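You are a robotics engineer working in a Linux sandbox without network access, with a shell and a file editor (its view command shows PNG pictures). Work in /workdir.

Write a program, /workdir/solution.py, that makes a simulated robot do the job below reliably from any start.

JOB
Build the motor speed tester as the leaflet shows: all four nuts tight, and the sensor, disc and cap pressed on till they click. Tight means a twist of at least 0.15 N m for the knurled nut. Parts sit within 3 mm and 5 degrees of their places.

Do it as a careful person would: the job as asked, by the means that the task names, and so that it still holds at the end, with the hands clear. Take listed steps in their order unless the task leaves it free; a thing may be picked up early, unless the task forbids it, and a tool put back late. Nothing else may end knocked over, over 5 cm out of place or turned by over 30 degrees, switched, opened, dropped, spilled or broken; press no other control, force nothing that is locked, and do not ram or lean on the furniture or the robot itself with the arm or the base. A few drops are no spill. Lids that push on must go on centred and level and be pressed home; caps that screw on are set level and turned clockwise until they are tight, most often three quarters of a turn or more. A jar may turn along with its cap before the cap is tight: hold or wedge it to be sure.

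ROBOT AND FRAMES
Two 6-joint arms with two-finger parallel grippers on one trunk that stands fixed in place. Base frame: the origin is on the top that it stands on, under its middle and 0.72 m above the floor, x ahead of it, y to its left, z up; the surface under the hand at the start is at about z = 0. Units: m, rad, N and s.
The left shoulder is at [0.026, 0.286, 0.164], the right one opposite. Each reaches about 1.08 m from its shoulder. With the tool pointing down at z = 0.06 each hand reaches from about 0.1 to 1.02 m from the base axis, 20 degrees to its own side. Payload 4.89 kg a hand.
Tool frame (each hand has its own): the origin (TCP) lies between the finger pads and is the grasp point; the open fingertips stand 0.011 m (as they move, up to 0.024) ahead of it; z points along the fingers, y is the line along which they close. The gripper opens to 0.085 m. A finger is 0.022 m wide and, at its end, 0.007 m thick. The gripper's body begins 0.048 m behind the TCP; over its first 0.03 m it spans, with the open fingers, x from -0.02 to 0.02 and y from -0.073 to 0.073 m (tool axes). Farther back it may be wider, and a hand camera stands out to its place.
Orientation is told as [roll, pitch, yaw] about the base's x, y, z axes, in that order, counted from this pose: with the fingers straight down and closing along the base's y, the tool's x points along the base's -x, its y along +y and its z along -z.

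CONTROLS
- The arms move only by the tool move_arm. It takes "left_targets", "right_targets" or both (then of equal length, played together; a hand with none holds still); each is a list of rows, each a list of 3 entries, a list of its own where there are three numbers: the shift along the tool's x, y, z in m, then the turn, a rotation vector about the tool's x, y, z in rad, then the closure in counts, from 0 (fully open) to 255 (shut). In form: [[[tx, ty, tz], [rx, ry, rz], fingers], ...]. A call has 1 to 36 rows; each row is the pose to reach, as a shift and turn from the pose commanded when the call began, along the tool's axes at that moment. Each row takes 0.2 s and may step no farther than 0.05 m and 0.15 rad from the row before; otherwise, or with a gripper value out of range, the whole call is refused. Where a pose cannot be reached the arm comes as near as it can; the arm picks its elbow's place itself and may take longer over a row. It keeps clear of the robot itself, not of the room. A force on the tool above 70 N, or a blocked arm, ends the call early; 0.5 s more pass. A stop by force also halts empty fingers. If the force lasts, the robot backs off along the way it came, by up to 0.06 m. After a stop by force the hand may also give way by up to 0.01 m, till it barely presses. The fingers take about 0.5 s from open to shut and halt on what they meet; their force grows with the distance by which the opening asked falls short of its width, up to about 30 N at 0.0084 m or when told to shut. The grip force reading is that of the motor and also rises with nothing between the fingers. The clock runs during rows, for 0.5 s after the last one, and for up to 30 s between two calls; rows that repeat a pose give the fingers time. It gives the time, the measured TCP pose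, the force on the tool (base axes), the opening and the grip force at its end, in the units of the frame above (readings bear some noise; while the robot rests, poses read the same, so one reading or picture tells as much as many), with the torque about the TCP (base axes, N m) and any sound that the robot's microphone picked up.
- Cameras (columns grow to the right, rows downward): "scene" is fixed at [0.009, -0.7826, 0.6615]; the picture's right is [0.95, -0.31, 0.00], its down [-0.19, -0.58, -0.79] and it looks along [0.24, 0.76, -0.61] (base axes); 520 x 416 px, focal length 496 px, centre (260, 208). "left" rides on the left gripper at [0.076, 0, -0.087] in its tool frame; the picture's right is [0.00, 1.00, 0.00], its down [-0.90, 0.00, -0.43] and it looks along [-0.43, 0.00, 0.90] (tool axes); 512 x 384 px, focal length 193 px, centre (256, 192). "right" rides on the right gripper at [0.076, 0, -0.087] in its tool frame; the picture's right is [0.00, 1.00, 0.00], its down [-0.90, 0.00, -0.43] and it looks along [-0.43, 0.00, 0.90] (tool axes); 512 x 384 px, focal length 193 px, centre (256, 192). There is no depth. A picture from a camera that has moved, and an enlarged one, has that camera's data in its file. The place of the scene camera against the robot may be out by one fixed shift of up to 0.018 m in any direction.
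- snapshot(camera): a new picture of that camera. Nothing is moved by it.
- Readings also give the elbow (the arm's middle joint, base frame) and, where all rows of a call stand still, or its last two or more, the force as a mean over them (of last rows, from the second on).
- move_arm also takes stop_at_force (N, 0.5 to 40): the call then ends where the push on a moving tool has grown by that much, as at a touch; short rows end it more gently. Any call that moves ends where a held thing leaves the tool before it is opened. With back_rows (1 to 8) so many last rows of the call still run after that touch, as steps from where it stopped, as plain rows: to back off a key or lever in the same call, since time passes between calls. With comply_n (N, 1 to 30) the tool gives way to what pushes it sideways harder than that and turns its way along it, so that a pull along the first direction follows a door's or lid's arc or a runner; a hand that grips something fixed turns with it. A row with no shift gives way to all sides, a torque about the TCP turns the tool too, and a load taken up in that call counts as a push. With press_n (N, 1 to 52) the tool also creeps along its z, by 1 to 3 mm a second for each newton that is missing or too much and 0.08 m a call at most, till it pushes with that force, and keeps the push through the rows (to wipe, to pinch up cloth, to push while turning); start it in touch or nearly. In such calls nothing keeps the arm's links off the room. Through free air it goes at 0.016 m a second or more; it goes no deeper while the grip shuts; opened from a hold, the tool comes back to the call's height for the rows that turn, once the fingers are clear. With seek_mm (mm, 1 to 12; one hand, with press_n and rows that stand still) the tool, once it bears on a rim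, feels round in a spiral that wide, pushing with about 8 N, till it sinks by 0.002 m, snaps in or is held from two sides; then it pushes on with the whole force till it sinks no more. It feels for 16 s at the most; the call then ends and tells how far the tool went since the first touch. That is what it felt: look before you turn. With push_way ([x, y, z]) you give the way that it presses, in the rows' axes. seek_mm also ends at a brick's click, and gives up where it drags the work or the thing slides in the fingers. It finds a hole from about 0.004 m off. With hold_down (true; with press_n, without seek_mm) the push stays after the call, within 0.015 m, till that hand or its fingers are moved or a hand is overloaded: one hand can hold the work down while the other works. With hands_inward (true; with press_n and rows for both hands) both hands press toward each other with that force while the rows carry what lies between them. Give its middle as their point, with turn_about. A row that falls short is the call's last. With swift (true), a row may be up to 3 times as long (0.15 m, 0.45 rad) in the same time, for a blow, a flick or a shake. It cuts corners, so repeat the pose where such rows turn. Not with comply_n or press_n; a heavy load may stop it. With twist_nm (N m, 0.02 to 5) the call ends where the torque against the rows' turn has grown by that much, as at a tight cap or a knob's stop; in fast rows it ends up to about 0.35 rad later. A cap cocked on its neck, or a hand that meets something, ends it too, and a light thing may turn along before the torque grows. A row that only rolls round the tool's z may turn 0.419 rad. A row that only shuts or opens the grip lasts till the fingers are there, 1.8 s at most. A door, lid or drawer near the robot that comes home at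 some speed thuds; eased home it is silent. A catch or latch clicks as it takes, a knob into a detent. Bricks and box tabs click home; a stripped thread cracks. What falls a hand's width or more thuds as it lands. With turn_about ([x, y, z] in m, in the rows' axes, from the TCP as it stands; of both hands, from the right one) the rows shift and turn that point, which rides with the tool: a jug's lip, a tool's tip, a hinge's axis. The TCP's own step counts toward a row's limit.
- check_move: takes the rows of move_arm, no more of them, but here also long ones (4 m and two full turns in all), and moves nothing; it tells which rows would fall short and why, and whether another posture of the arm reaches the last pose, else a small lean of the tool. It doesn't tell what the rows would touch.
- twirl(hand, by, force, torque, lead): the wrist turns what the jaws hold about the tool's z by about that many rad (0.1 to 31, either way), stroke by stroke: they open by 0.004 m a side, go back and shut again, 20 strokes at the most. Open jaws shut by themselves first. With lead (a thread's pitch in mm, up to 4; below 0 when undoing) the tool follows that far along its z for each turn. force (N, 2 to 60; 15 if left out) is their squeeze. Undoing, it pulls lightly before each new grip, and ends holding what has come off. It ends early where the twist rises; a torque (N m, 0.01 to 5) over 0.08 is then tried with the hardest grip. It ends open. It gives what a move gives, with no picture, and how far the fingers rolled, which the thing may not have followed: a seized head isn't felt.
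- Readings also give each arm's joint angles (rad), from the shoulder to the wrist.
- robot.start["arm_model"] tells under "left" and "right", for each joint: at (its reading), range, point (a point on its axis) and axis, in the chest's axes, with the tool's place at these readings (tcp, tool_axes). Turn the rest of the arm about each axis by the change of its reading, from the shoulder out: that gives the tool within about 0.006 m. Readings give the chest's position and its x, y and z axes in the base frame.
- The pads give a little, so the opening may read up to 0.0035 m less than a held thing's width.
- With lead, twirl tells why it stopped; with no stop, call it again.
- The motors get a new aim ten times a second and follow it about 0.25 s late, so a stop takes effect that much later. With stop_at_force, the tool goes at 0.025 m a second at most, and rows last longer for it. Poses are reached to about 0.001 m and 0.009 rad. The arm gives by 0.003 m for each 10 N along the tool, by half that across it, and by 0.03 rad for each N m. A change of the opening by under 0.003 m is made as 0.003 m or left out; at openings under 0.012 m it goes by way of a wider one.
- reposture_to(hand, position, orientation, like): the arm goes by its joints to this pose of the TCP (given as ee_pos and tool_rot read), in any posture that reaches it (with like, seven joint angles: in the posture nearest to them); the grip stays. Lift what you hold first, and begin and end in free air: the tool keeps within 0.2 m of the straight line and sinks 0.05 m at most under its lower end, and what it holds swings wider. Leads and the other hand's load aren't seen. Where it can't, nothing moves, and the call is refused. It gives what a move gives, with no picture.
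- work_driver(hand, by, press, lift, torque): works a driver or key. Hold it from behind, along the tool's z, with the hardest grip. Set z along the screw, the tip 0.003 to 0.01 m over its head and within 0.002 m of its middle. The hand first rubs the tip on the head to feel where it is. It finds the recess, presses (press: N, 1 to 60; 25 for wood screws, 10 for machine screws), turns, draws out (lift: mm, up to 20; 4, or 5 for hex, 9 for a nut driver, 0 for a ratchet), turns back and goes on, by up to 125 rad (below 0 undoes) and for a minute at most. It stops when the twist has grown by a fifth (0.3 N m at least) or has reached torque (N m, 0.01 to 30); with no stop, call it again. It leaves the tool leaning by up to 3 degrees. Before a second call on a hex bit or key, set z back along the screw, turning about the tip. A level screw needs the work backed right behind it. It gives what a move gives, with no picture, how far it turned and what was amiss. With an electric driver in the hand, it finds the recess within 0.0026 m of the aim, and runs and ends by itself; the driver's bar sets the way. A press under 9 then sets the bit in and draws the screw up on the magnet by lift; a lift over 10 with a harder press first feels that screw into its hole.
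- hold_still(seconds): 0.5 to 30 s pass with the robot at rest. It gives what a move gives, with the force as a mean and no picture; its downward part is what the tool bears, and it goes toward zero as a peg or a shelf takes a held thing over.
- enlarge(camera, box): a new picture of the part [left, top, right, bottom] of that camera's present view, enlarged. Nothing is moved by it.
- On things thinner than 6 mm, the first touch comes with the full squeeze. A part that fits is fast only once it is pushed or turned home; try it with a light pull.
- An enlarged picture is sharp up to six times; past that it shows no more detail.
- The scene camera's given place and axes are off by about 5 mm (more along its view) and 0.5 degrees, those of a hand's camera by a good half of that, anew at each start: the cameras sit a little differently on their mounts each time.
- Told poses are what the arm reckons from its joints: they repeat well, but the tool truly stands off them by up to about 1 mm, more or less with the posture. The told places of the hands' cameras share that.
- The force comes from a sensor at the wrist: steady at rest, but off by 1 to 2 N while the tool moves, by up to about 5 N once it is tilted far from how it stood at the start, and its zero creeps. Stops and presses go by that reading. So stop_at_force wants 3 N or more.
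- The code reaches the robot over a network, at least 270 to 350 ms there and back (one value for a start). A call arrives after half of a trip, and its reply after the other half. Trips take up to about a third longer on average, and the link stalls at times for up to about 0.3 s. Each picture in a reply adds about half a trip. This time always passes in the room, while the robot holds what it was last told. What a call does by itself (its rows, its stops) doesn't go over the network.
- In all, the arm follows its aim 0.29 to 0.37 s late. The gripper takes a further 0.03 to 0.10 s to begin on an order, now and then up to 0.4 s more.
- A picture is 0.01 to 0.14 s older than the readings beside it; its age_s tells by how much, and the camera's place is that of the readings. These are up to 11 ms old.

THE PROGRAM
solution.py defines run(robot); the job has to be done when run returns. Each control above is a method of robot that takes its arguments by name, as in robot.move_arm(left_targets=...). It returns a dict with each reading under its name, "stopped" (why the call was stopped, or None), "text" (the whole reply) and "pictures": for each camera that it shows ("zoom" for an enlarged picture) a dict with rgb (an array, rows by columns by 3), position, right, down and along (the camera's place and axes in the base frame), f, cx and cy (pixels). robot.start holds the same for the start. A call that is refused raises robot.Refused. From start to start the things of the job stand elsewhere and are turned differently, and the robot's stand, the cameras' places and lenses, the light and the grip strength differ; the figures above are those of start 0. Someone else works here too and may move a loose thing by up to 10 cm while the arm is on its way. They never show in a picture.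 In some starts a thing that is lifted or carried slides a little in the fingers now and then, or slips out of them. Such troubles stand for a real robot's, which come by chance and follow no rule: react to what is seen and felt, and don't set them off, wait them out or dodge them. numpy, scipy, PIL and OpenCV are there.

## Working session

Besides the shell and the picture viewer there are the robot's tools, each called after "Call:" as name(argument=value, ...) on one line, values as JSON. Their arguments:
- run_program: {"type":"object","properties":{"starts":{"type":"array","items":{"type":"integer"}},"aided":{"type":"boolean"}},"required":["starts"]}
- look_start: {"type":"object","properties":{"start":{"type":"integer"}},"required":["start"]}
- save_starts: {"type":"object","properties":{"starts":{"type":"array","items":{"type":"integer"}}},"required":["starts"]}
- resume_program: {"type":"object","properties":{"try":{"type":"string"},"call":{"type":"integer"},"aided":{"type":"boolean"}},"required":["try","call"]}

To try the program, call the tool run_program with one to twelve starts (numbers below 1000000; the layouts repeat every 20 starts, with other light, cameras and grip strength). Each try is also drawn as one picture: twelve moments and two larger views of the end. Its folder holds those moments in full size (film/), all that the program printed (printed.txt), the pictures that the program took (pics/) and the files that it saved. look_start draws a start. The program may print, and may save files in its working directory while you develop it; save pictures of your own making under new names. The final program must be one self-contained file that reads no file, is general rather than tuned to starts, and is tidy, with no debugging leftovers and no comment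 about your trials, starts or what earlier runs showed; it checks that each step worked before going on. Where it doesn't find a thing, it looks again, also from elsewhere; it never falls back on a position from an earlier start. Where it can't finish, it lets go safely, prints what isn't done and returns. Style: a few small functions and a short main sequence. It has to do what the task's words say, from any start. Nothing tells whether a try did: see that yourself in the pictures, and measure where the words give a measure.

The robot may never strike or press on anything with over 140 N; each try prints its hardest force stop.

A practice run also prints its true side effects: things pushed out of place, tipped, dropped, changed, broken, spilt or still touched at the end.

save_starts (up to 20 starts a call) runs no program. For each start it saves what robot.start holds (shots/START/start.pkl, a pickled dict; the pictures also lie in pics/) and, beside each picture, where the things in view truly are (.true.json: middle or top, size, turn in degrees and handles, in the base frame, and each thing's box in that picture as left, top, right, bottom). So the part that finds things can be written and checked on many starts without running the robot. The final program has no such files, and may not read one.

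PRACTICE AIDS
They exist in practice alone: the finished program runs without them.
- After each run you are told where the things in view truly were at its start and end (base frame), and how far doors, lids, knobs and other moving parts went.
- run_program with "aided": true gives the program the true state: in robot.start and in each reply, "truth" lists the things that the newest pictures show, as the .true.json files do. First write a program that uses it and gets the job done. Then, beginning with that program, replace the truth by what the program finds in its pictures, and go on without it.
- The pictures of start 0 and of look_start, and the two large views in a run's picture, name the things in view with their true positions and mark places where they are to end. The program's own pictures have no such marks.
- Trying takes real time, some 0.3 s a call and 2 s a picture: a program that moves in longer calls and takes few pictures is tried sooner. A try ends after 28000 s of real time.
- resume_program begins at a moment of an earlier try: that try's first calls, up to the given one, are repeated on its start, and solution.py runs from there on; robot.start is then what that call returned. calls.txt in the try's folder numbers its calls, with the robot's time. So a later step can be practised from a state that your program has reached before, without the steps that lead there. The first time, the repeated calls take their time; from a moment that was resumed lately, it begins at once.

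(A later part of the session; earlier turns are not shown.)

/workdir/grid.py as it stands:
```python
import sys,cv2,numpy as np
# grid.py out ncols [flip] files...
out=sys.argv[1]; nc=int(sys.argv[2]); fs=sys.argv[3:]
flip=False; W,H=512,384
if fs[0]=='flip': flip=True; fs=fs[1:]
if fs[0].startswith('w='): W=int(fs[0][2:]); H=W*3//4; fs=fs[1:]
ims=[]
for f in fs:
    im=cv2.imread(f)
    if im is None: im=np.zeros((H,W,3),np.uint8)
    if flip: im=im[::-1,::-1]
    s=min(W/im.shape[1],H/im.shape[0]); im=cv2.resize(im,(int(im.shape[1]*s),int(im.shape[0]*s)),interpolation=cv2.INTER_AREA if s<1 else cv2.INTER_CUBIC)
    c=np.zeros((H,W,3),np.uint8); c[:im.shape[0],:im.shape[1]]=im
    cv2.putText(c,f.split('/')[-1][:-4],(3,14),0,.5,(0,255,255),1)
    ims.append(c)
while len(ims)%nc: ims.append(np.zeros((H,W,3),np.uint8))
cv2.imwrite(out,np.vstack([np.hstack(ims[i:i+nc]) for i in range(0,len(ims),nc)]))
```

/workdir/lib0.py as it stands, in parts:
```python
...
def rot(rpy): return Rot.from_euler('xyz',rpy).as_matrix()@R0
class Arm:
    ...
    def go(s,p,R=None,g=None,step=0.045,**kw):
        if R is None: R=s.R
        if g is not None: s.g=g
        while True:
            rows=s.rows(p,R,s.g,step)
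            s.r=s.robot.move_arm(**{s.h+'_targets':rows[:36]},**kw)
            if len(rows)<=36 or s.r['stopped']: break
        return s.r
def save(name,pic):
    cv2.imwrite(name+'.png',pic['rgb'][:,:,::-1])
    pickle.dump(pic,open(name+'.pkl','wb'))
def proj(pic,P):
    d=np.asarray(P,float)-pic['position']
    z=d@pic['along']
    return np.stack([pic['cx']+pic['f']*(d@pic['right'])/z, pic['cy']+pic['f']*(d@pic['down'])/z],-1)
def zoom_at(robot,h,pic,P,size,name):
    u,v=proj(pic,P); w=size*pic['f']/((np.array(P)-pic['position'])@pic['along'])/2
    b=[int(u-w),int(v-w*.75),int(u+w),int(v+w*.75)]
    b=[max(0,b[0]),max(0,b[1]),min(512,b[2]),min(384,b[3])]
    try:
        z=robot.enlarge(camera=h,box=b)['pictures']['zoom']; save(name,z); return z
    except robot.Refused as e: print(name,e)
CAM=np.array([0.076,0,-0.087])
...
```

```bash
cd /workdir
cat > main.py <<'E'
def run(robot):
    T={}
    for t in robot.start['truth']: T.setdefault(t['name'],[]).append(t)
    a=Arm(robot,'left'); b=Arm(robot,'right')
    def turn_to(a,q,yaw):
        y0=a.r[a.h+'_tool_rot'][2] if not hasattr(a,'yaw') else a.yaw
        n=int(abs(yaw-y0)/1.5)+1; p0=a.p
        for k in range(1,n+1): a.go(p0+(q-p0)*k/n,rot([0,0,y0+(yaw-y0)*k/n]))
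        a.yaw=yaw
    def ring(a,name,P,z,size,yaws,off=0.05):
        for i,yaw in enumerate(yaws):
            C=np.array([P[0]-off*np.cos(yaw),P[1]-off*np.sin(yaw),z+0.087])
            q=C-rot([0,0,yaw])@CAM
            turn_to(a,q,yaw)
            r=a.r
            pic=robot.snapshot(camera=a.h)['pictures'][a.h]; pic['reading']={k:v for k,v in r.items() if k.startswith(a.h)}; save(f'{name}{i}',pic); zoom_at(robot,a.h,pic,P,size,f'{name}{i}z')
    a.go([0.4,0.5,0.32]); b.r=a.r
    b.go([0.4,-0.3,0.3])
    Y=[-1.5,0,1.5,3.0]
    ring(b,'disc',[0.348,-0.334,0.005],0.16,0.14,Y,0.076)
    ring(b,'discb',[0.348,-0.334,0.005],0.07,0.14,[1.5,0,-1.5],0.02)
    b.go(b.p+[0,0,0.12])
    ring(b,'plate',[0.249,-0.072,0.005],0.17,0.26,Y,0.03)
    ring(b,'base',[0.362,-0.123,0.08],0.22,0.3,[3.0,0],0.03)
    ring(b,'posts',[0.342,0.099,0.098],0.16,0.12,Y,0.05)
    ring(b,'nut',[0.21,0.143,0.014],0.14,0.05,[3,1.5,0],0.05)
E
cat lib0.py main.py > solution.py
```

```text
(no output)
```

Call:
run_program(starts=[7,27], aided=true)

```text
start 7: the program ran to its end; ended at 105 s after 81 calls; force stops 0; side effects: none; picture: runs/007_start7/film.png
truly, at the start (base frame, m): steel base middle [0.362, -0.123, 0.06], turned -92.0 degrees; square post middle [0.336, 0.13, 0.053], turned -125.0 degrees; square post middle [0.373, 0.105, 0.053], turned -125.0 degrees; square post middle [0.311, 0.093, 0.053], turned -125.0 degrees; square post middle [0.348, 0.068, 0.053], turned -125.0 degrees; top plate middle [0.249, -0.072, 0.008], turned 89.0 degrees; test motor middle [0.594, -0.378, 0.059], turned -80.0 degrees; speed sensor middle [0.475, -0.204, 0.01], turned -121.0 degrees; striped disc middle [0.348, -0.334, 0.009], turned -97.0 degrees; shaft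 cap middle [0.203, -0.237, 0.01], turned 92.0 degrees; knurled nut middle [0.21, 0.067, 0.007], turned 176.0 degrees; knurled nut middle [0.473, 0.026, 0.007], turned 37.0 degrees; knurled nut middle [0.514, 0.17, 0.007], turned -8.0 degrees; knurled nut middle [0.207, 0.143, 0.007], turned -110.0 degrees; fuse middle [0.491, -0.508, 0.016], turned -90.0 degrees; speed tester leaflet middle [0.619, -0.096, 0.133], turned -89.0 degrees
truly, at the end (base frame, m): steel base middle [0.362, -0.123, 0.06], turned -92.0 degrees; square post middle [0.336, 0.13, 0.053], turned -125.0 degrees; square post middle [0.373, 0.105, 0.053], turned -125.0 degrees; square post middle [0.311, 0.093, 0.053], turned -125.0 degrees; square post middle [0.348, 0.068, 0.053], turned -125.0 degrees; top plate middle [0.249, -0.072, 0.008], turned 89.0 degrees; test motor middle [0.594, -0.378, 0.059], turned -80.0 degrees; speed sensor middle [0.475, -0.204, 0.01], turned -121.0 degrees; striped disc middle [0.348, -0.334, 0.009], turned -97.0 degrees; shaft cap middle [0.203, -0.237, 0.01], turned 92.0 degrees; knurled nut middle [0.21, 0.067, 0.007], turned 176.0 degrees; knurled nut middle [0.473, 0.026, 0.007], turned 37.0 degrees; knurled nut middle [0.514, 0.17, 0.007], turned -8.0 degrees; knurled nut middle [0.207, 0.143, 0.007], turned -110.0 degrees; peg board middle [0.342, 0.099, 0.013], turned -125.0 degrees; orange banana plug middle [0.279, 0.305, 0.006], turned -90.0 degrees

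start 27: the program ran to its end; ended at 107 s after 81 calls; force stops 0; side effects: none; picture: runs/007_start27/film.png
truly, at the start (base frame, m): steel base middle [0.362, -0.123, 0.06], turned -92.0 degrees; square post middle [0.336, 0.129, 0.053], turned -125.0 degrees; square post middle [0.373, 0.104, 0.053], turned -125.0 degrees; square post middle [0.311, 0.093, 0.053], turned -125.0 degrees; square post middle [0.348, 0.068, 0.053], turned -125.0 degrees; top plate middle [0.249, -0.072, 0.008], turned 89.0 degrees; test motor middle [0.594, -0.378, 0.059], turned -80.0 degrees; speed sensor middle [0.475, -0.204, 0.01], turned -121.0 degrees; striped disc middle [0.348, -0.334, 0.009], turned -97.0 degrees; shaft cap middle [0.203, -0.237, 0.01], turned 92.0 degrees; knurled nut middle [0.21, 0.067, 0.007], turned 176.0 degrees; knurled nut middle [0.473, 0.026, 0.007], turned 37.0 degrees; knurled nut middle [0.514, 0.17, 0.007], turned -8.0 degrees; knurled nut middle [0.207, 0.143, 0.007], turned -110.0 degrees; fuse middle [0.491, -0.508, 0.016], turned -90.0 degrees; control board leaflet middle [0.626, -0.69, 0.133], turned -90.0 degrees
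truly, at the end (base frame, m): steel base middle [0.362, -0.123, 0.06], turned -92.0 degrees; square post middle [0.336, 0.129, 0.053], turned -125.0 degrees; square post middle [0.373, 0.104, 0.053], turned -125.0 degrees; square post middle [0.311, 0.093, 0.053], turned -125.0 degrees; square post middle [0.348, 0.068, 0.053], turned -125.0 degrees; top plate middle [0.249, -0.072, 0.008], turned 89.0 degrees; test motor middle [0.594, -0.378, 0.059], turned -80.0 degrees; speed sensor middle [0.475, -0.204, 0.01], turned -121.0 degrees; striped disc middle [0.348, -0.334, 0.009], turned -97.0 degrees; shaft cap middle [0.203, -0.237, 0.01], turned 92.0 degrees; knurled nut middle [0.21, 0.067, 0.007], turned 176.0 degrees; knurled nut middle [0.473, 0.026, 0.007], turned 37.0 degrees; knurled nut middle [0.514, 0.17, 0.007], turned -8.0 degrees; knurled nut middle [0.207, 0.143, 0.007], turned -110.0 degrees; peg board middle [0.342, 0.099, 0.013], turned -125.0 degrees; orange banana plug middle [0.279, 0.305, 0.006], turned -90.0 degrees
```

```bash
cd /workdir; ls runs; cat $(ls -d runs/*|tail -1)/printed.txt | cut -c1-700
```

```text
002_start1
003_start7
004_start7
005_start7
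006_start1
007_start27
007_start7
```

```bash
cd /workdir; for s in 7 27; do ls -l --time-style=full-iso runs/007_start$s/disc0.png runs/007_start$s/nut2z.png; done; cat > ortho0.py <<'E'
import pickle,sys,numpy as np,cv2
from lib0 import proj
def ortho(pic,c,z,size,res,yaw=0):
    n=int(size[0]/res),int(size[1]/res)
    u,v=np.meshgrid((np.arange(n[0])-n[0]/2+.5)*res,-(np.arange(n[1])-n[1]/2+.5)*res)
    cs,sn=np.cos(yaw),np.sin(yaw)
    P=np.stack([c[0]+cs*u-sn*v,c[1]+sn*u+cs*v,0*u+z],-1)
    uv=proj(pic,P).astype(np.float32)-0.5
    return cv2.remap(pic['rgb'][:,:,::-1],uv[...,0],uv[...,1],cv2.INTER_CUBIC)
def L(n): return pickle.load(open(n+'.pkl','rb'))
E
R=runs/007_start27; python3 grid.py pics/g.png 4 $(for i in disc0z disc3z discb0z discb1z plate0z plate1z plate2z plate3z base0z base1z posts0z posts1z ; do echo $R/$i.png; done)
```

```text
-rw-r--r-- 1 agent agent 313800 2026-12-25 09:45:40.906079885 +0000 runs/007_start7/disc0.png
-rw-r--r-- 1 agent agent 248947 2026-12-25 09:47:55.746084813 +0000 runs/007_start7/nut2z.png
-rw-r--r-- 1 agent agent 278776 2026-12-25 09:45:39.966079850 +0000 runs/007_start27/disc0.png
-rw-r--r-- 1 agent agent 215213 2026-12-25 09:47:57.078084862 +0000 runs/007_start27/nut2z.png
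```

View /workdir/pics/g.png

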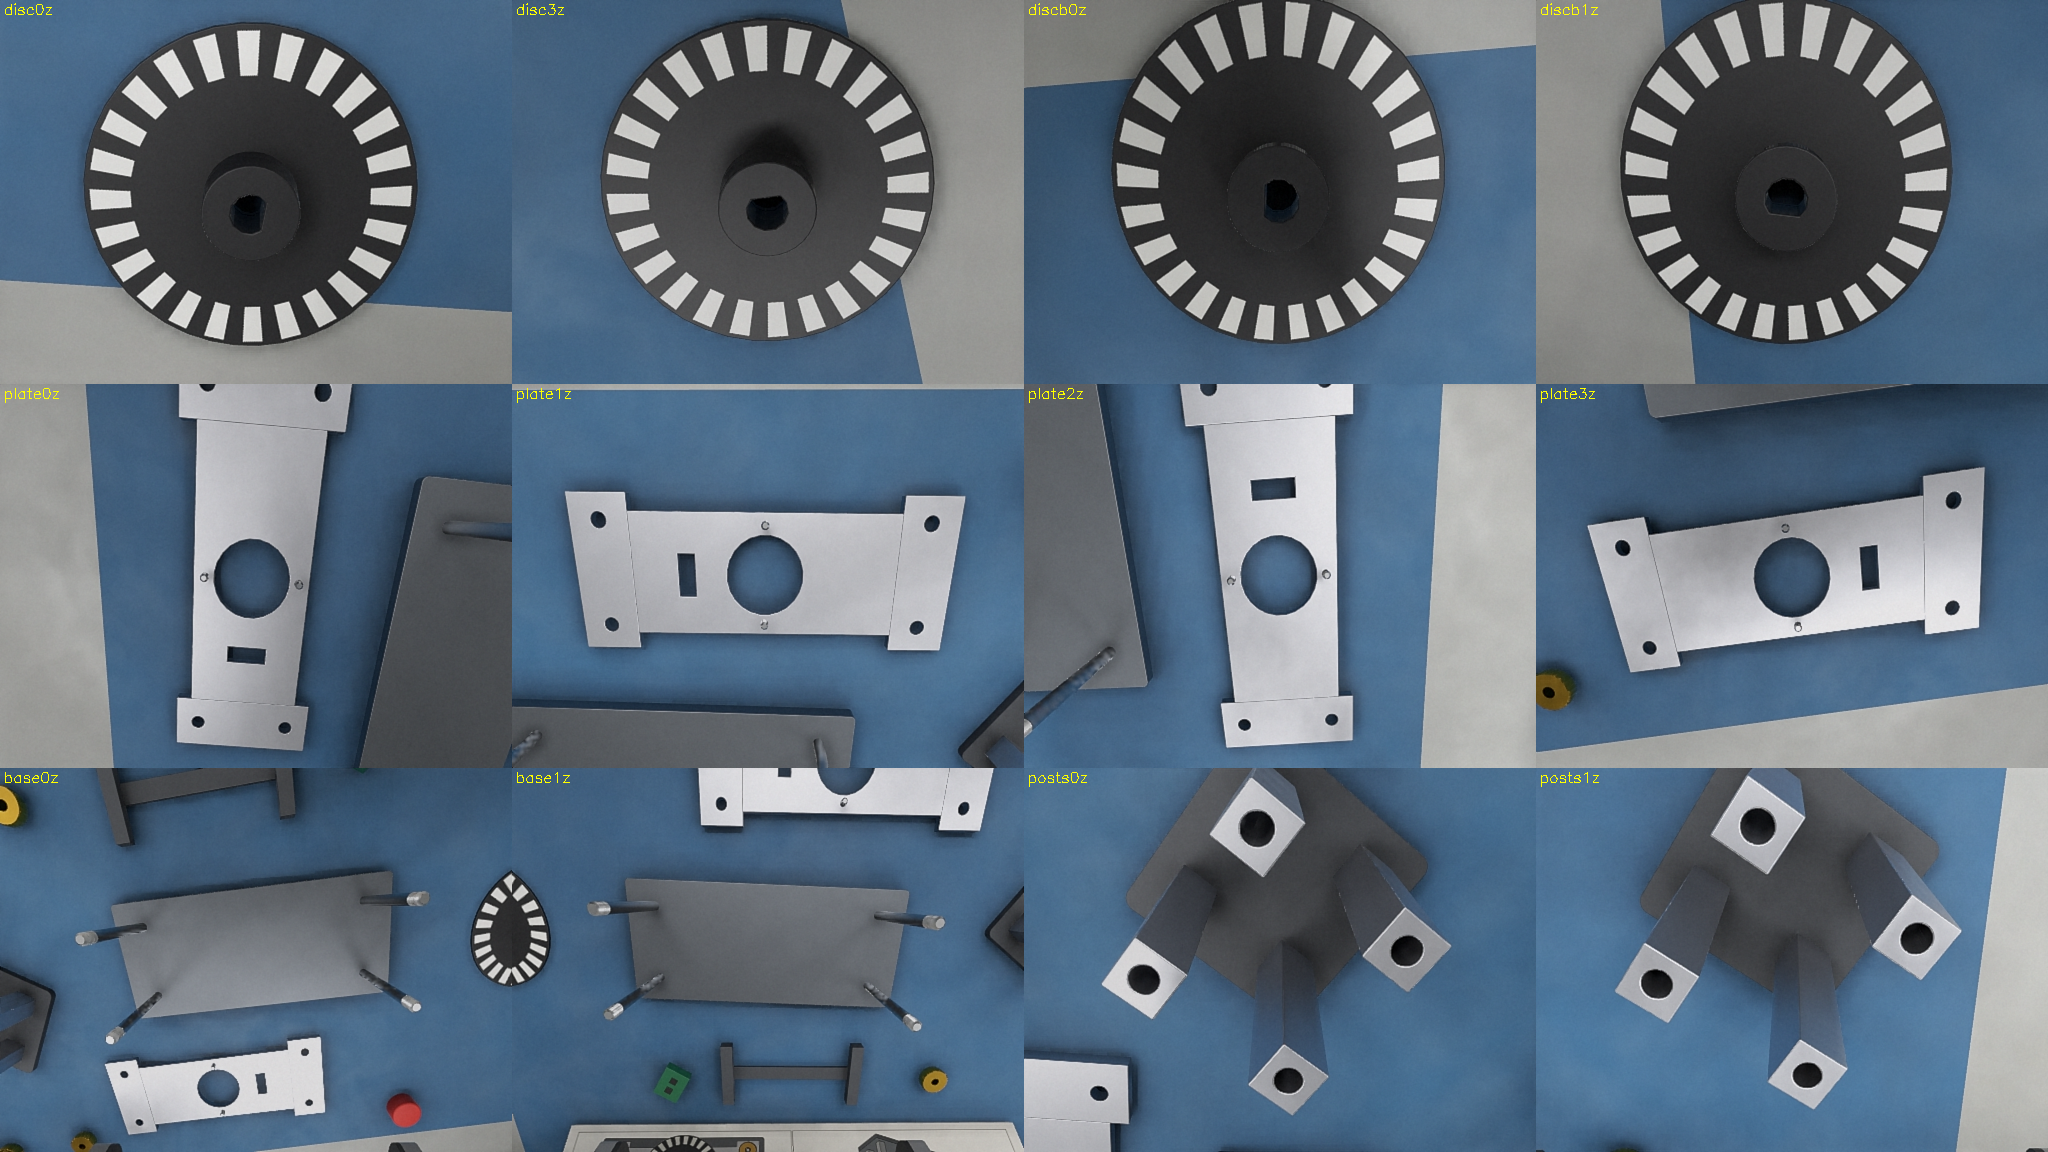

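```bash
cd /workdir; cat > ba.py <<'E'
import pickle,sys,numpy as np,cv2
from scipy.optimize import least_squares
from scipy.spatial.transform import Rotation as Rot
def L(n): return pickle.load(open(n+'.pkl','rb'))
def cam(pic,c):
    A=np.stack([pic['right'],pic['down'],pic['along']],1)
    return pic['position']+A@c[:3], A@Rot.from_rotvec(c[3:6]).as_matrix()
def pr(pic,c,P):
    o,A=cam(pic,c); d=(P-o)@A; x=d[...,:2]/d[...,2:]
    if len(c)>6: x=x*(1+c[6]+c[7]*(x**2).sum(-1,keepdims=True))
    return x*pic['f']+[pic['cx'],pic['cy']]
def circle(x,y,z,r,n=32):
    a=np.arange(n)*2*np.pi/n; N=np.stack([np.cos(a),np.sin(a),0*a],1); return np.hstack([[x,y,z]+r*N,N])
def line(a,b,z,n=10):
    a=np.array(a);b=np.array(b); t=np.linspace(.12,.88,n)[:,None]; d=(b-a)/np.linalg.norm(b-a)
    return np.hstack([a+t*(b-a),np.full((n,1),z),np.tile([d[1],-d[0],0],(n,1))])
def rect(x,y,z,w,h,n=8):
    c=[(x-w/2,y-h/2),(x+w/2,y-h/2),(x+w/2,y+h/2),(x-w/2,y+h/2)]
    return np.vstack([line(c[i],c[(i+1)%4],z,n) for i in range(4)])
def place(M,x,y,yaw):
    R=Rot.from_euler('z',yaw).as_matrix(); return np.hstack([M[:,:3]@R.T+[x,y,0],M[:,3:]@R.T])
def measure(pic,c,M,reach):
    img=pic.setdefault('blur',cv2.GaussianBlur(pic['rgb'].astype(np.float32),(0,0),0.8))
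    p=pr(pic,c,M[:,:3]); T=np.cross(M[:,3:],[0,0,1]); t=pr(pic,c,M[:,:3]+1e-4*T)-p; t/=np.linalg.norm(t,axis=1,keepdims=True); n=np.stack([t[:,1],-t[:,0]],1)
    s=np.arange(-reach,reach+.01,.25); uv=(p[:,None]+s[None,:,None]*n[:,None]-.5).astype(np.float32)
    v=cv2.remap(img,uv[...,0],uv[...,1],cv2.INTER_CUBIC)
    g=np.linalg.norm(v[:,4:]-v[:,:-4],axis=2); s=s[2:-2]
    k=g[:,1:-1].argmax(1)+1; i=np.arange(len(k)); a,b,d=g[i,k-1],g[i,k],g[i,k+1]
    off=s[k]+.25*np.clip(.5*(a-d)/(a-2*b+d-1e-9),-1,1)
    ok=(b>6)&(b>=a)&(b>=d)&(p[:,0]>reach)&(p[:,0]<512-reach)&(p[:,1]>reach)&(p[:,1]<384-reach)
    return p+off[:,None]*n,n,ok
def solve(groups,par,free,sched=(14,10,6,4,3,2.5),prior={}):
    names=list(free)
    def cv(p): return np.array([p[k] for k in ['tx','ty','tz','rx','ry','rz','df','k1']])
    for reach in sched:
        obs=[[measure(pic,cv(par),f(par),reach) for pic in pics] for f,pics in groups]
        def res(x):
            p=dict(par,**dict(zip(names,x))); out=[]
            for (f,pics),ob in zip(groups,obs):
                M=f(p)
                for pic,(q,n,ok) in zip(pics,ob): out.append((((pr(pic,cv(p),M[:,:3])-q)*n).sum(1))[ok])
            out.append([(p[k]-m)/s for k,(m,s) in prior.items()])
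            return np.concatenate(out)
        r=least_squares(res,[par[k] for k in names],loss='cauchy',f_scale=max(.4,reach/6),x_scale=1e-3)
        par.update(zip(names,r.x))
    e=res(r.x); print('n',len(e),'med',np.median(abs(e)),'in',np.mean(abs(e)<1))
    return par
def draw(pic,c,M,name=None):
    im=cv2.resize(pic['rgb'][:,:,::-1],None,fx=2,fy=2)
    for u,v in pr(pic,c,M[:,:3]): cv2.circle(im,(int(u*2),int(v*2)),1,(0,0,255),-1)
    if name: cv2.imwrite(name,im)
    return im
def disc(p):
    out=[]
    for k in range(24):
        a=k*np.pi/12; w=p['dw']
        e=lambda r,t:(r*np.cos(a+t),r*np.sin(a+t))
        c=[e(p['dr0'],-w),e(p['dr1'],-w),e(p['dr1'],w),e(p['dr0'],w)]
        out+=[line(c[i],c[(i+1)%4],p['dz'],3)[1:2] if i%2 else line(c[i],c[(i+1)%4],p['dz'],2) for i in range(4)]
    return place(np.vstack(out),p['dx'],p['dy'],p['da'])
def plate(p):
    z=p['pz']; M=[circle(0,0,z,p['pR']),rect(p['sx'],0,z,p['sw'],p['sh'],5)]
    for a in (-1,1):
        M+=[line((-.06,a*p['pw']),(.06,a*p['pw']),z,20),line((a*p['pl'],-.037),(a*p['pl'],.037),p['pz2'],12)]
        for b in (-1,1): M+=[circle(a*p['hx'],b*p['hy'],p['pz2'],p['hr'],12),line((a*.066,b*p['pW']),(a*.094,b*p['pW']),p['pz2'],5)]
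    return place(np.vstack(M),p['px'],p['py'],p['pa'])
def posts(p):
    return np.vstack([place(np.vstack([circle(0,0,p['qz'],p['qr'],16),rect(0,0,p['qz'],p['qw'],p['qw'],4)]),p[f'qx{i}'],p[f'qy{i}'],p['qa']) for i in range(4)])
def base(p):
    M=[rect(0,0,p['bz'],p['bl'],p['bw'],15)]
    return place(np.vstack(M),p['bx'],p['by'],p['ba'])
def studs(p):
    return place(np.vstack([circle(a*p['hx'],b*p['hy'],p['tz2'],p['tr'],12) for a in(-1,1) for b in(-1,1)]),p['bx'],p['by'],p['ba'])
def nut(p): return place(np.vstack([circle(0,0,p['nz'],p['nr']),circle(0,0,p['nz'],p['nh'],16)]),p['nx'],p['ny'],0)
if __name__=='__main__':
  for s in (7,27):
    R=f'runs/007_start{s}/'; G=lambda n,k:[L(R+f'{n}{i}z') for i in range(k)]
    p=dict(tx=0,ty=0,tz=0,rx=0,ry=0,rz=0,df=0,k1=0,dx=.348,dy=-.334,da=np.radians(-97+3.75),dz=.003,dr0=.033,dr1=.0445,dw=np.pi/48,
      px=.249,py=-.072,pa=np.radians(89),pz=.006,pz2=.006,pR=.019,sx=-.039,sw=.009,sh=.021,pw=.029,pl=.094,pW=.037,hx=.08,hy=.025,hr=.0037,
      qz=.098,qr=.0037,qw=.015,qa=np.radians(-125),bx=.362,by=-.123,ba=np.radians(-92),bz=.012,bl=.2,bw=.084,tz2=.12,tr=.0022,nx=.207,ny=.143,nz=.014,nr=.0105,nh=.003)
    for i,(x,y) in enumerate([(.336,.13),(.373,.105),(.311,.093),(.348,.068)]): p[f'qx{i}']=x;p[f'qy{i}']=y
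    C=['tx','ty','tz','rx','ry','rz']; pri={k:(0,.003) for k in C}
    gq=(posts,G('posts',4)); gp=(plate,G('plate',4)); gd=(disc,G('disc',4)+G('discb',3)); gb=(base,G('base',2)); gs=(studs,G('base',2)); gn=(nut,G('nut',3))
    solve([gp,gb],p,C+['px','py','pa','bx','by','ba'],prior=pri,sched=(14,14,10,8,6,4))
    Q=[k for k in p if k[0]=='q' and k!='qz']
    solve([gq],p,[k for k in Q if k[1] in 'xy'],sched=(12,10,6,4))
    best=[]
    for da in np.arange(0,15,1.5):
        p['da']=np.radians(-97+da); q,n,ok=measure(gd[1][0],np.array([p[k] for k in C]),disc(p),3); best.append((ok.sum(),p['da']))
    p['da']=max(best)[1]
    solve([gd],p,['dx','dy','da','dr0','dr1'],sched=(5,5,4,3))
    solve([gp],p,['px','py','pa','sx','sw','sh','hx','hy','pw','pR'],sched=(6,5,4,3))
    solve([gn],p,['nx','ny'],sched=(12,10,6))
    solve([gq,gp,gd,gb,gs,gn],p,[k for k in p if k not in('qz','df','k1')],sched=(4,3,2.5,2.5),prior=pri)
    print({k:round(float(v)*1000,2) for k,v in p.items()}); print(np.degrees([p['da'],p['pa'],p['ba'],p['qa']]))
    c=np.array([p[k] for k in C]); pickle.dump(p,open(f'cal{s}.pkl','wb'))
    for n,(f,g) in zip('qpdbsn',[gq,gp,gd,gb,gs,gn]): draw(g[1],c,f(p),f'pics/fit_{n}.png')
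    solve([gq,gp,gd,gb,gs,gn],p,[k for k in p if k not in('qz',)],sched=(2.5,2.5),prior=pri)
    print({k:round(float(v)*1000,2) for k,v in p.items()})
E
time python3 ba.py; python3 grid.py pics/g.png 3 w=680 pics/fit_{q,p,d,b,s,n}.png
```

```text
n 794 med 0.19488415726263275 in 0.9962216624685138
n 357 med 1.6679761590059972 in 0.3445378151260504
n 937 med 0.7377987608227352 in 0.6264674493062967
n 672 med 0.1295688359456262 in 1.0
n 110 med 2.2706754475310387 in 0.24545454545454545
n 2482 med 0.21512177044650205 in 0.9121676067687349
{'tx': -0.24, 'ty': -0.65, 'tz': 1.33, 'rx': 0.81, 'ry': -3.01, 'rz': 2.63, 'df': 0.0, 'k1': 0.0, 'dx': 348.14, 'dy': -333.6, 'da': -1490.23, 'dz': 3.92, 'dr0': 32.99, 'dr1': 44.2, 'dw': 67.32, 'px': 248.27, 'py': -72.5, 'pa': 1559.44, 'pz': 8.58, 'pz2': 8.34, 'pR': 19.07, 'sx': -38.89, 'sw': 8.68, 'sh': 20.54, 'pw': 28.91, 'pl': 93.75, 'pW': 36.88, 'hx': 79.87, 'hy': 24.95, 'hr': 3.65, 'qz': 98.0, 'qr': 3.76, 'qw': 14.77, 'qa': -2173.64, 'bx': 361.34, 'by': -122.71, 'ba': -1605.15, 'bz': 13.95, 'bl': 199.28, 'bw': 83.51, 'tz2': 120.46, 'tr': 2.07, 'nx': 206.3, 'ny': 142.31, 'nz': 14.18, 'nr': 10.34, 'nh': 3.23, 'qx0': 335.92, 'qy0': 129.07, 'qx1': 372.04, 'qy1': 104.18, 'qx2': 310.97, 'qy2': 92.88, 'qx3': 347.17, 'qy3': 68.0}
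[ -85.38364869   89.34932969  -91.9682602  -124.54030218]
n 2508 med 0.21045438564353955 in 0.9070972886762361
{'tx': -0.24, 'ty': -0.6, 'tz': 1.58, 'rx': 1.0, 'ry': -3.04, 'rz': 2.69, 'df': -2.61, 'k1': -0.45, 'dx': 348.14, 'dy': -333.6, 'da': -1490.29, 'dz': 3.74, 'dr0': 33.06, 'dr1': 44.3, 'dw': 67.32, 'px': 248.26, 'py': -72.5, 'pa': 1559.38, 'pz': 7.58, 'pz2': 7.32, 'pR': 19.18, 'sx': -39.1, 'sw': 8.71, 'sh': 20.65, 'pw': 29.07, 'pl': 94.28, 'pW': 37.08, 'hx': 80.31, 'hy': 25.09, 'hr': 3.68, 'qz': 98.0, 'qr': 3.77, 'qw': 14.78, 'qa': -2173.93, 'bx': 361.32, 'by': -122.7, 'ba': -1605.0, 'bz': 12.23, 'bl': 200.77, 'bw': 84.11, 'tz2': 119.67, 'tr': 2.08, 'nx': 206.24, 'ny': 142.45, 'nz': 13.86, 'nr': 10.25, 'nh': 3.34, 'qx0': 335.91, 'qy0': 129.11, 'qx1': 372.07, 'qy1': 104.19, 'qx2': 310.94, 'qy2': 92.88, 'qx3': 347.17, 'qy3': 67.97}
n 791 med 0.21849551397645264 in 1.0
n 494 med 1.292214024037727 in 0.39068825910931176
n 969 med 0.728900663832405 in 0.6264189886480909
n 670 med 0.16989979391158588 in 1.0
n 111 med 2.005226426881089 in 0.3153153153153153
n 2541 med 0.20822851760237465 in 0.9685163321526958
{'tx': 0.93, 'ty': -0.88, 'tz': -0.28, 'rx': -2.61, 'ry': 1.62, 'rz': 4.0, 'df': 0.0, 'k1': 0.0, 'dx': 347.49, 'dy': -334.72, 'da': -1491.15, 'dz': 3.64, 'dr0': 33.03, 'dr1': 44.31, 'dw': 68.03, 'px': 248.38, 'py': -72.95, 'pa': 1558.67, 'pz': 7.61, 'pz2': 7.82, 'pR': 19.12, 'sx': -39.07, 'sw': 8.58, 'sh': 20.63, 'pw': 29.12, 'pl': 94.17, 'pW': 37.1, 'hx': 80.13, 'hy': 25.06, 'hr': 3.62, 'qz': 98.0, 'qr': 3.76, 'qw': 14.75, 'qa': -2174.46, 'bx': 361.42, 'by': -123.73, 'ba': -1604.57, 'bz': 14.78, 'bl': 199.0, 'bw': 83.45, 'tz2': 120.22, 'tr': 2.03, 'nx': 206.5, 'ny': 142.42, 'nz': 14.09, 'nr': 10.24, 'nh': 3.35, 'qx0': 335.96, 'qy0': 128.77, 'qx1': 372.19, 'qy1': 103.77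, 'qx2': 310.97, 'qy2': 92.57, 'qx3': 347.2, 'qy3': 67.56}
[ -85.43659465   89.30535503  -91.93493024 -124.58760119]
n 2542 med 0.20413825651421738 in 0.9681353265145555
{'tx': 0.93, 'ty': -0.91, 'tz': -0.63, 'rx': -2.69, 'ry': 1.62, 'rz': 3.87, 'df': 3.56, 'k1': 0.49, 'dx': 347.49, 'dy': -334.72, 'da': -1491.05, 'dz': 3.86, 'dr0': 32.94, 'dr1': 44.18, 'dw': 68.01, 'px': 248.38, 'py': -72.95, 'pa': 1558.79, 'pz': 8.81, 'pz2': 8.94, 'pR': 19.0, 'sx': -38.82, 'sw': 8.53, 'sh': 20.5, 'pw': 28.93, 'pl': 93.56, 'pW': 36.86, 'hx': 79.64, 'hy': 24.91, 'hr': 3.59, 'qz': 98.0, 'qr': 3.75, 'qw': 14.73, 'qa': -2174.41, 'bx': 361.41, 'by': -123.73, 'ba': -1604.44, 'bz': 16.72, 'bl': 197.26, 'bw': 82.74, 'tz2': 121.03, 'tr': 2.01, 'nx': 206.51, 'ny': 142.42, 'nz': 14.39, 'nr': 10.2, 'nh': 3.34, 'qx0': 335.96, 'qy0': 128.73, 'qx1': 372.16, 'qy1': 103.77, 'qx2': 311.0, 'qy2': 92.57, 'qx3': 347.2, 'qy3': 67.59}
real	0m26.664s
user	0m37.563s
sys	0m0.400s
```

View /workdir/pics/g.png

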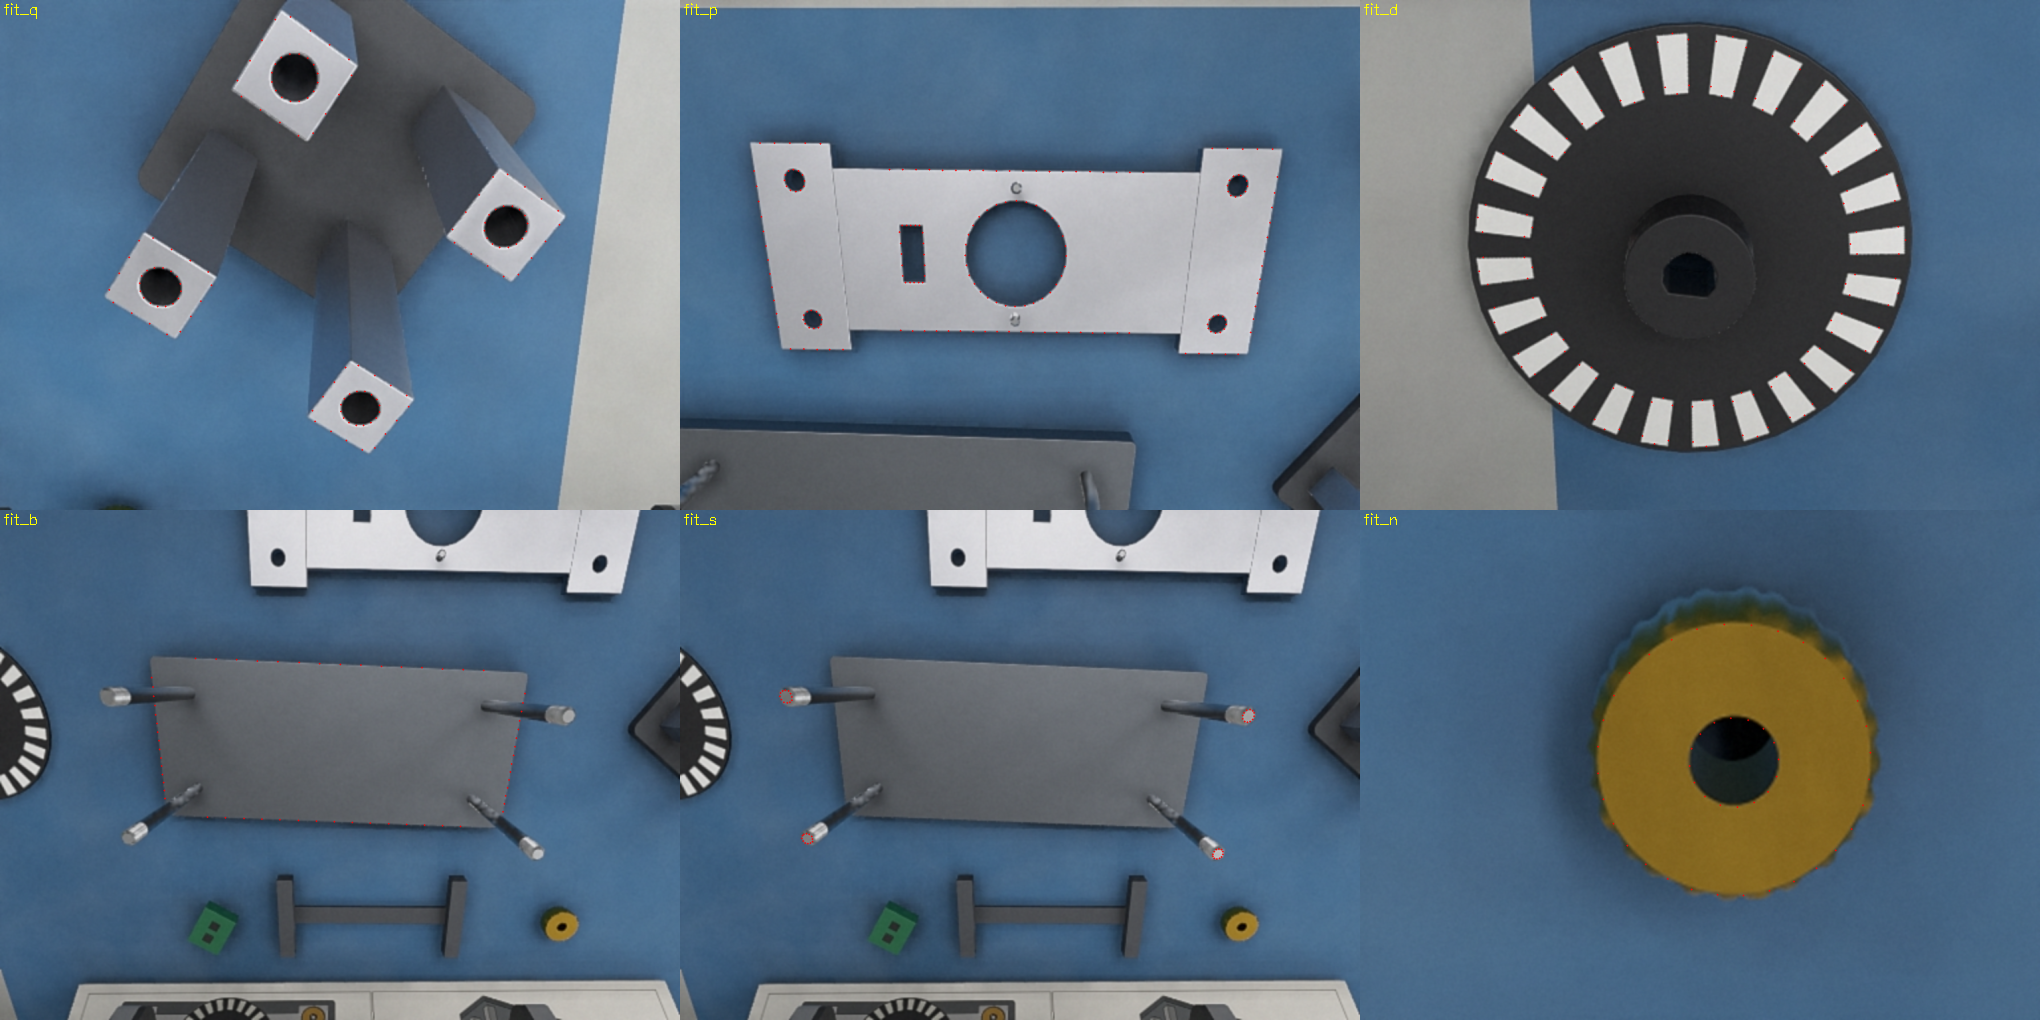

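```bash
cd /workdir
cat > main.py <<'E'
def run(robot):
    T={}
    for t in robot.start['truth']: T.setdefault(t['name'],[]).append(t)
    a=Arm(robot,'left'); b=Arm(robot,'right')
    RL=np.array([[0,1,0],[0,0,-1],[-1,0,0.]])
    a.go([0.36,0.16,0.35]); a.go([0.36,0.08,0.3],RL); print(a.r['text'])
    b.r=a.r
    def grip(g):
        b.g=g; b.r=robot.move_arm(right_targets=[[[0,0,0],[0,0,0],g]]); return b.r['right_opening'],b.r['right_grip_force']
    def shot(name,P,size):
        pic=robot.snapshot(camera='left')['pictures']['left']; pic['reading']={k:v for k,v in b.r.items() if k.startswith('right')}; save(name,pic); zoom_at(robot,'left',pic,P,size,name+'z')
    b.go([0.36,-0.22,0.3],rot([0,0,0]))
    b.go([0.36,-0.22,0.16])
    shot('gx0',[0.36,-0.22,0.25],0.36)
    b.go(b.p,rot([0,0,1.571]))
    for g in [0,80,160,200,255]:
        print(g,grip(g)); shot(f'gy{g}',[0.36,-0.22,0.22],0.3)
    b.go([0.36,-0.27,0.05],rot([0,0,0]))
    for g in [255,230,210,190,170,150,120,90,60,30,0]:
        print(g,grip(g))
        if g in(255,190,150,120,90,60,0):
            b.go([0.36,-0.27,0.0],stop_at_force=4,step=0.01); print(b.r['stopped'],b.p,b.r['right_force']); b.go([0.36,-0.27,0.032])
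    print(b.r['text'])
    def show(name,t,z,yaw,g,below):
        P=np.array(t['centre']); b.go([b.p[0],b.p[1],0.22]); b.go([P[0],P[1],0.22],rot([0,0,yaw]),g=g); b.go([P[0],P[1],z]); print(name,grip(255))
        b.go([P[0],P[1],0.25]); b.go([0.36,-0.03,0.33+below]); print(b.r['right_force'])
        shot(name+'u',b.p-[0,0,0.02+below],0.07+below)
        b.go([0.36,-0.05,0.245+below/2]); shot(name+'s',b.p-[0,0,0.02+below/2],0.07+below*1.3)
        b.go(b.p,rot([0,0,yaw+1.571])); shot(name+'t',b.p-[0,0,0.02+below/2],0.07+below*1.3)
        b.go([P[0],P[1],0.25],rot([0,0,yaw])); b.go([P[0],P[1],z+0.001]); grip(g)
    w=lambda d:(np.radians(d)+np.pi/2)%np.pi-np.pi/2
    t=T['speed sensor'][0]; show('sensor',t,0.034,w(t['yaw']),120,0)
    t=T['shaft cap'][0]; show('cap',t,0.033,-1.571,120,0)
    t=T['striped disc'][0]; show('disc',t,0.031,0,120,0.02)
    t=T['test motor'][0]; show('motor',t,0.122,w(t['yaw']),120,0.09)
    t=T['knurled nut'][0]; show('nut',t,0.029,0,120,0)
    t=T['square post'][2]; show('post',t,0.095,w(t['yaw']),170,0.06)
    b.go(b.p+[0,0,0.1])
E
cat lib0.py main.py > solution.py
```

```text
(no output)
```

Call:
run_program(starts=[2], aided=true)

```text
start 2: the program ran to its end; ended at 239 s after 151 calls; force stops 5, the hardest at 106 N; side effects: none; picture: runs/008_start2/film.png
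truly, at the start (base frame, m): steel base middle [0.252, -0.086, 0.06], turned 129.0 degrees; square post middle [0.358, 0.12, 0.053], turned -53.0 degrees; square post middle [0.393, 0.146, 0.053], turned -53.0 degrees; square post middle [0.384, 0.085, 0.053], turned -53.0 degrees; square post middle [0.42, 0.111, 0.053], turned -53.0 degrees; top plate middle [0.47, -0.1, 0.02], turned -90.0 degrees; test motor middle [0.438, -0.333, 0.059], turned 170.0 degrees; speed sensor middle [0.31, -0.23, 0.01], turned -101.0 degrees; striped disc middle [0.288, -0.357, 0.009], turned 4.0 degrees; shaft cap middle [0.439, -0.402, 0.01], turned -180.0 degrees; knurled nut middle [0.209, 0.09, 0.007], turned 63.0 degrees; knurled nut middle [0.403, -0.064, 0.007], turned -166.0 degrees; knurled nut middle [0.498, 0.055, 0.007], turned -26.0 degrees; knurled nut middle [0.286, 0.25, 0.007], turned -65.0 degrees; fuse middle [0.491, -0.508, 0.016], turned -90.0 degrees; control board leaflet middle [0.626, -0.69, 0.133], turned -90.0 degrees
truly, at the end (base frame, m): steel base middle [0.252, -0.086, 0.06], turned 129.0 degrees; square post middle [0.358, 0.12, 0.053], turned -53.0 degrees; square post middle [0.393, 0.146, 0.053], turned -53.0 degrees; square post middle [0.384, 0.085, 0.053], turned -53.0 degrees; square post middle [0.42, 0.111, 0.053], turned -53.0 degrees; top plate middle [0.47, -0.1, 0.02], turned -90.0 degrees; test motor middle [0.438, -0.335, 0.059], turned 170.0 degrees; speed sensor middle [0.31, -0.23, 0.01], turned -101.0 degrees; striped disc middle [0.288, -0.358, 0.009], turned 3.0 degrees; shaft cap middle [0.44, -0.402, 0.01], turned -180.0 degrees; knurled nut middle [0.21, 0.091, 0.007], turned 64.0 degrees; knurled nut middle [0.403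, -0.064, 0.007], turned -166.0 degrees; knurled nut middle [0.498, 0.055, 0.007], turned -26.0 degrees; knurled nut middle [0.286, 0.25, 0.007], turned -65.0 degrees; peg board middle [0.389, 0.115, 0.013], turned -53.0 degrees; plate rest middle [0.47, -0.1, 0.006], turned -90.0 degrees
 far along as the tool got [ 0.3601 -0.2704  0.0233] [-0.1, 0.3, 1.0]
230 (0.0079, 0.0)
210 (0.0149, 0.0)
190 (0.0221, 0.0)
stopped in row 3 (right hand): the force on the tool changed by as much as was asked; the commanded pose now lies on the row's line, as far along as the tool got [ 0.3599 -0.2697  0.0236] [0.2, 0.2, 1.5]
170 (0.0281, 0.0)
150 (0.0348, 0.0)
stopped in row 3 (right hand): the force on the tool changed by as much as was asked; the commanded pose now lies on the row's line, as far along as the tool got [ 0.3602 -0.2709  0.0226] [-0.3, 0.1, 0.9]
120 (0.0449, 0.1)
stopped in row 3 (right hand): the force on the tool changed by as much as was asked; the commanded pose now lies on the row's line, as far along as the tool got [ 0.3603 -0.2695  0.0215] [0.7, 0.7, 1.6]
90 (0.0547, 0.1)
stopped in row 3 (right hand): the force on the tool changed by as much as was asked; the commanded pose now lies on the row's line, as far along as the tool got [ 0.3606 -0.2699  0.0198] [0.4, 0.2, 1.1]
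60 (0.0648, 0.0)
stopped in row 3 (right hand): the force on the tool changed by as much as was asked; the commanded pose now lies on the row's line, as far along as the tool got [ 0.3605 -0.2701  0.0174] [0.4, 0.5, 1.5]
30 (0.0749, 0.0)
0 (0.0847, 0.1)
stopped in row 4 (right hand): the force on the tool changed by as much as was asked; the commanded pose now lies on the row's line, as far along as the tool got [ 0.3602 -0.2703  0.0109] [0.4, 1.1, 0.9]
time: 70.0
left_ee_pos: [0.3605, 0.0799, 0.3]
left_tool_rot: [-0.141, -1.562, -1.43]
left_force: [-2.0, 4.2, -2.9]
left_wrist_torque: [-0.46, -0.08, 0.18]
left_opening: 0.0852
left_grip_force: 0.1
left_joint angles: [-0.122, -0.164, 0.0, 2.215, 0.56, 0.122, -3.061]
left_elbow: [-0.008, 0.405, 0.5831]
right_ee_pos: [0.3584, -0.27, 0.0317]
right_tool_rot: [0.005, 0.0, 0.004]
right_force: [0.0, 0.2, -0.1]
right_wrist_torque: [-0.01, -0.04, -0.02]
right_opening: 0.0847
right_grip_force: 0.1
right_joint angles: [0.049, -0.066, 0.0, 2.569, 2.501, 1.566, 0.045]
right_elbow: [0.0311, -0.4141, 0.5878]
right joints allow a turn about the tool's z of: [2.967, -2.967]
chest position: [0.0001, -0.0001, 0.164]
chest axes: [[1.0, 0.0, 0.0], [0.0, 1.0, 0.0], [0.0, 0.0, 1.0]]
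sensor (0.0281, 34.6)
[0.1, 0.5, -0.4]
cap (0.0259, 34.2)
[0.1, 0.2, -0.8]
disc (0.0, 24.7)
[0.0, -0.6, -0.8]
motor (0.0077, 34.8)
[1.0, 0.0, -2.2]
nut (0.0221, 35.2)
[0.3, 0.3, -0.8]
post (0.0, 28.5)
[0.2, 0.2, -2.4]
postuz -777 is not a number from 0 to 384
```

```bash
cd /workdir; R=$(ls -d runs/*|tail -1); python3 grid.py pics/g.png 6 w=340 $(for i in gx0 gy0 gy80 gy160 gy200 gy255 {sensor,cap,disc,motor,nut,post}{u,s,t}; do echo $R/${i}z.png; done); grep -v "^left_\|^chest" $R/printed.txt | cut -c1-300
```

```text
time: 6.2
right_ee_pos: [0.5594, -0.5176, 0.2492]
right_tool_rot: [0.002, 0.002, -0.002]
right_force: [0.0, -0.3, -0.2]
right_wrist_torque: [0.04, -0.01, 0.01]
right_opening: 0.0852
right_grip_force: 0.1
right_joint angles: [-0.459, 0.028, 0.0, 1.794, 1.82, 1.571, -0.459]
right_elbow: [0.0741, -0.4191, 0.589]
left joints allow a turn about the tool's z of: [0.0, -6.109]
0 (0.0852, 0.1)
80 (0.0581, 0.0)
160 (0.0319, 0.0)
200 (0.018, 0.1)
255 (0.0, 26.8)
255 (0.0, 27.1)
stopped in row 5 (right hand): the force on the tool changed by as much as was asked; the commanded pose now lies on the row's line, as far along as the tool got [ 0.3601 -0.2704  0.0233] [-0.1, 0.3, 1.0]
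230 (0.0079, 0.0)
210 (0.0149, 0.0)
190 (0.0221, 0.0)
stopped in row 3 (right hand): the force on the tool changed by as much as was asked; the commanded pose now lies on the row's line, as far along as the tool got [ 0.3599 -0.2697  0.0236] [0.2, 0.2, 1.5]
170 (0.0281, 0.0)
150 (0.0348, 0.0)
stopped in row 3 (right hand): the force on the tool changed by as much as was asked; the commanded pose now lies on the row's line, as far along as the tool got [ 0.3602 -0.2709  0.0226] [-0.3, 0.1, 0.9]
120 (0.0449, 0.1)
stopped in row 3 (right hand): the force on the tool changed by as much as was asked; the commanded pose now lies on the row's line, as far along as the tool got [ 0.3603 -0.2695  0.0215] [0.7, 0.7, 1.6]
90 (0.0547, 0.1)
stopped in row 3 (right hand): the force on the tool changed by as much as was asked; the commanded pose now lies on the row's line, as far along as the tool got [ 0.3606 -0.2699  0.0198] [0.4, 0.2, 1.1]
60 (0.0648, 0.0)
stopped in row 3 (right hand): the force on the tool changed by as much as was asked; the commanded pose now lies on the row's line, as far along as the tool got [ 0.3605 -0.2701  0.0174] [0.4, 0.5, 1.5]
30 (0.0749, 0.0)
0 (0.0847, 0.1)
stopped in row 4 (right hand): the force on the tool changed by as much as was asked; the commanded pose now lies on the row's line, as far along as the tool got [ 0.3602 -0.2703  0.0109] [0.4, 1.1, 0.9]
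time: 70.0
right_ee_pos: [0.3584, -0.27, 0.0317]
right_tool_rot: [0.005, 0.0, 0.004]
right_force: [0.0, 0.2, -0.1]
right_wrist_torque: [-0.01, -0.04, -0.02]
right_opening: 0.0847
right_grip_force: 0.1
right_joint angles: [0.049, -0.066, 0.0, 2.569, 2.501, 1.566, 0.045]
right_elbow: [0.0311, -0.4141, 0.5878]
right joints allow a turn about the tool's z of: [2.967, -2.967]
sensor (0.0281, 34.6)
[0.1, 0.5, -0.4]
cap (0.0259, 34.2)
[0.1, 0.2, -0.8]
disc (0.0, 24.7)
[0.0, -0.6, -0.8]
motor (0.0077, 34.8)
[1.0, 0.0, -2.2]
nut (0.0221, 35.2)
[0.3, 0.3, -0.8]
post (0.0, 28.5)
[0.2, 0.2, -2.4]
postuz -777 is not a number from 0 to 384[ WARN:0@0.124] global loadsave.cpp:275 findDecoder imread_('runs/008_start2/postuz.png'): can't open/read file: check file path/integrity
```

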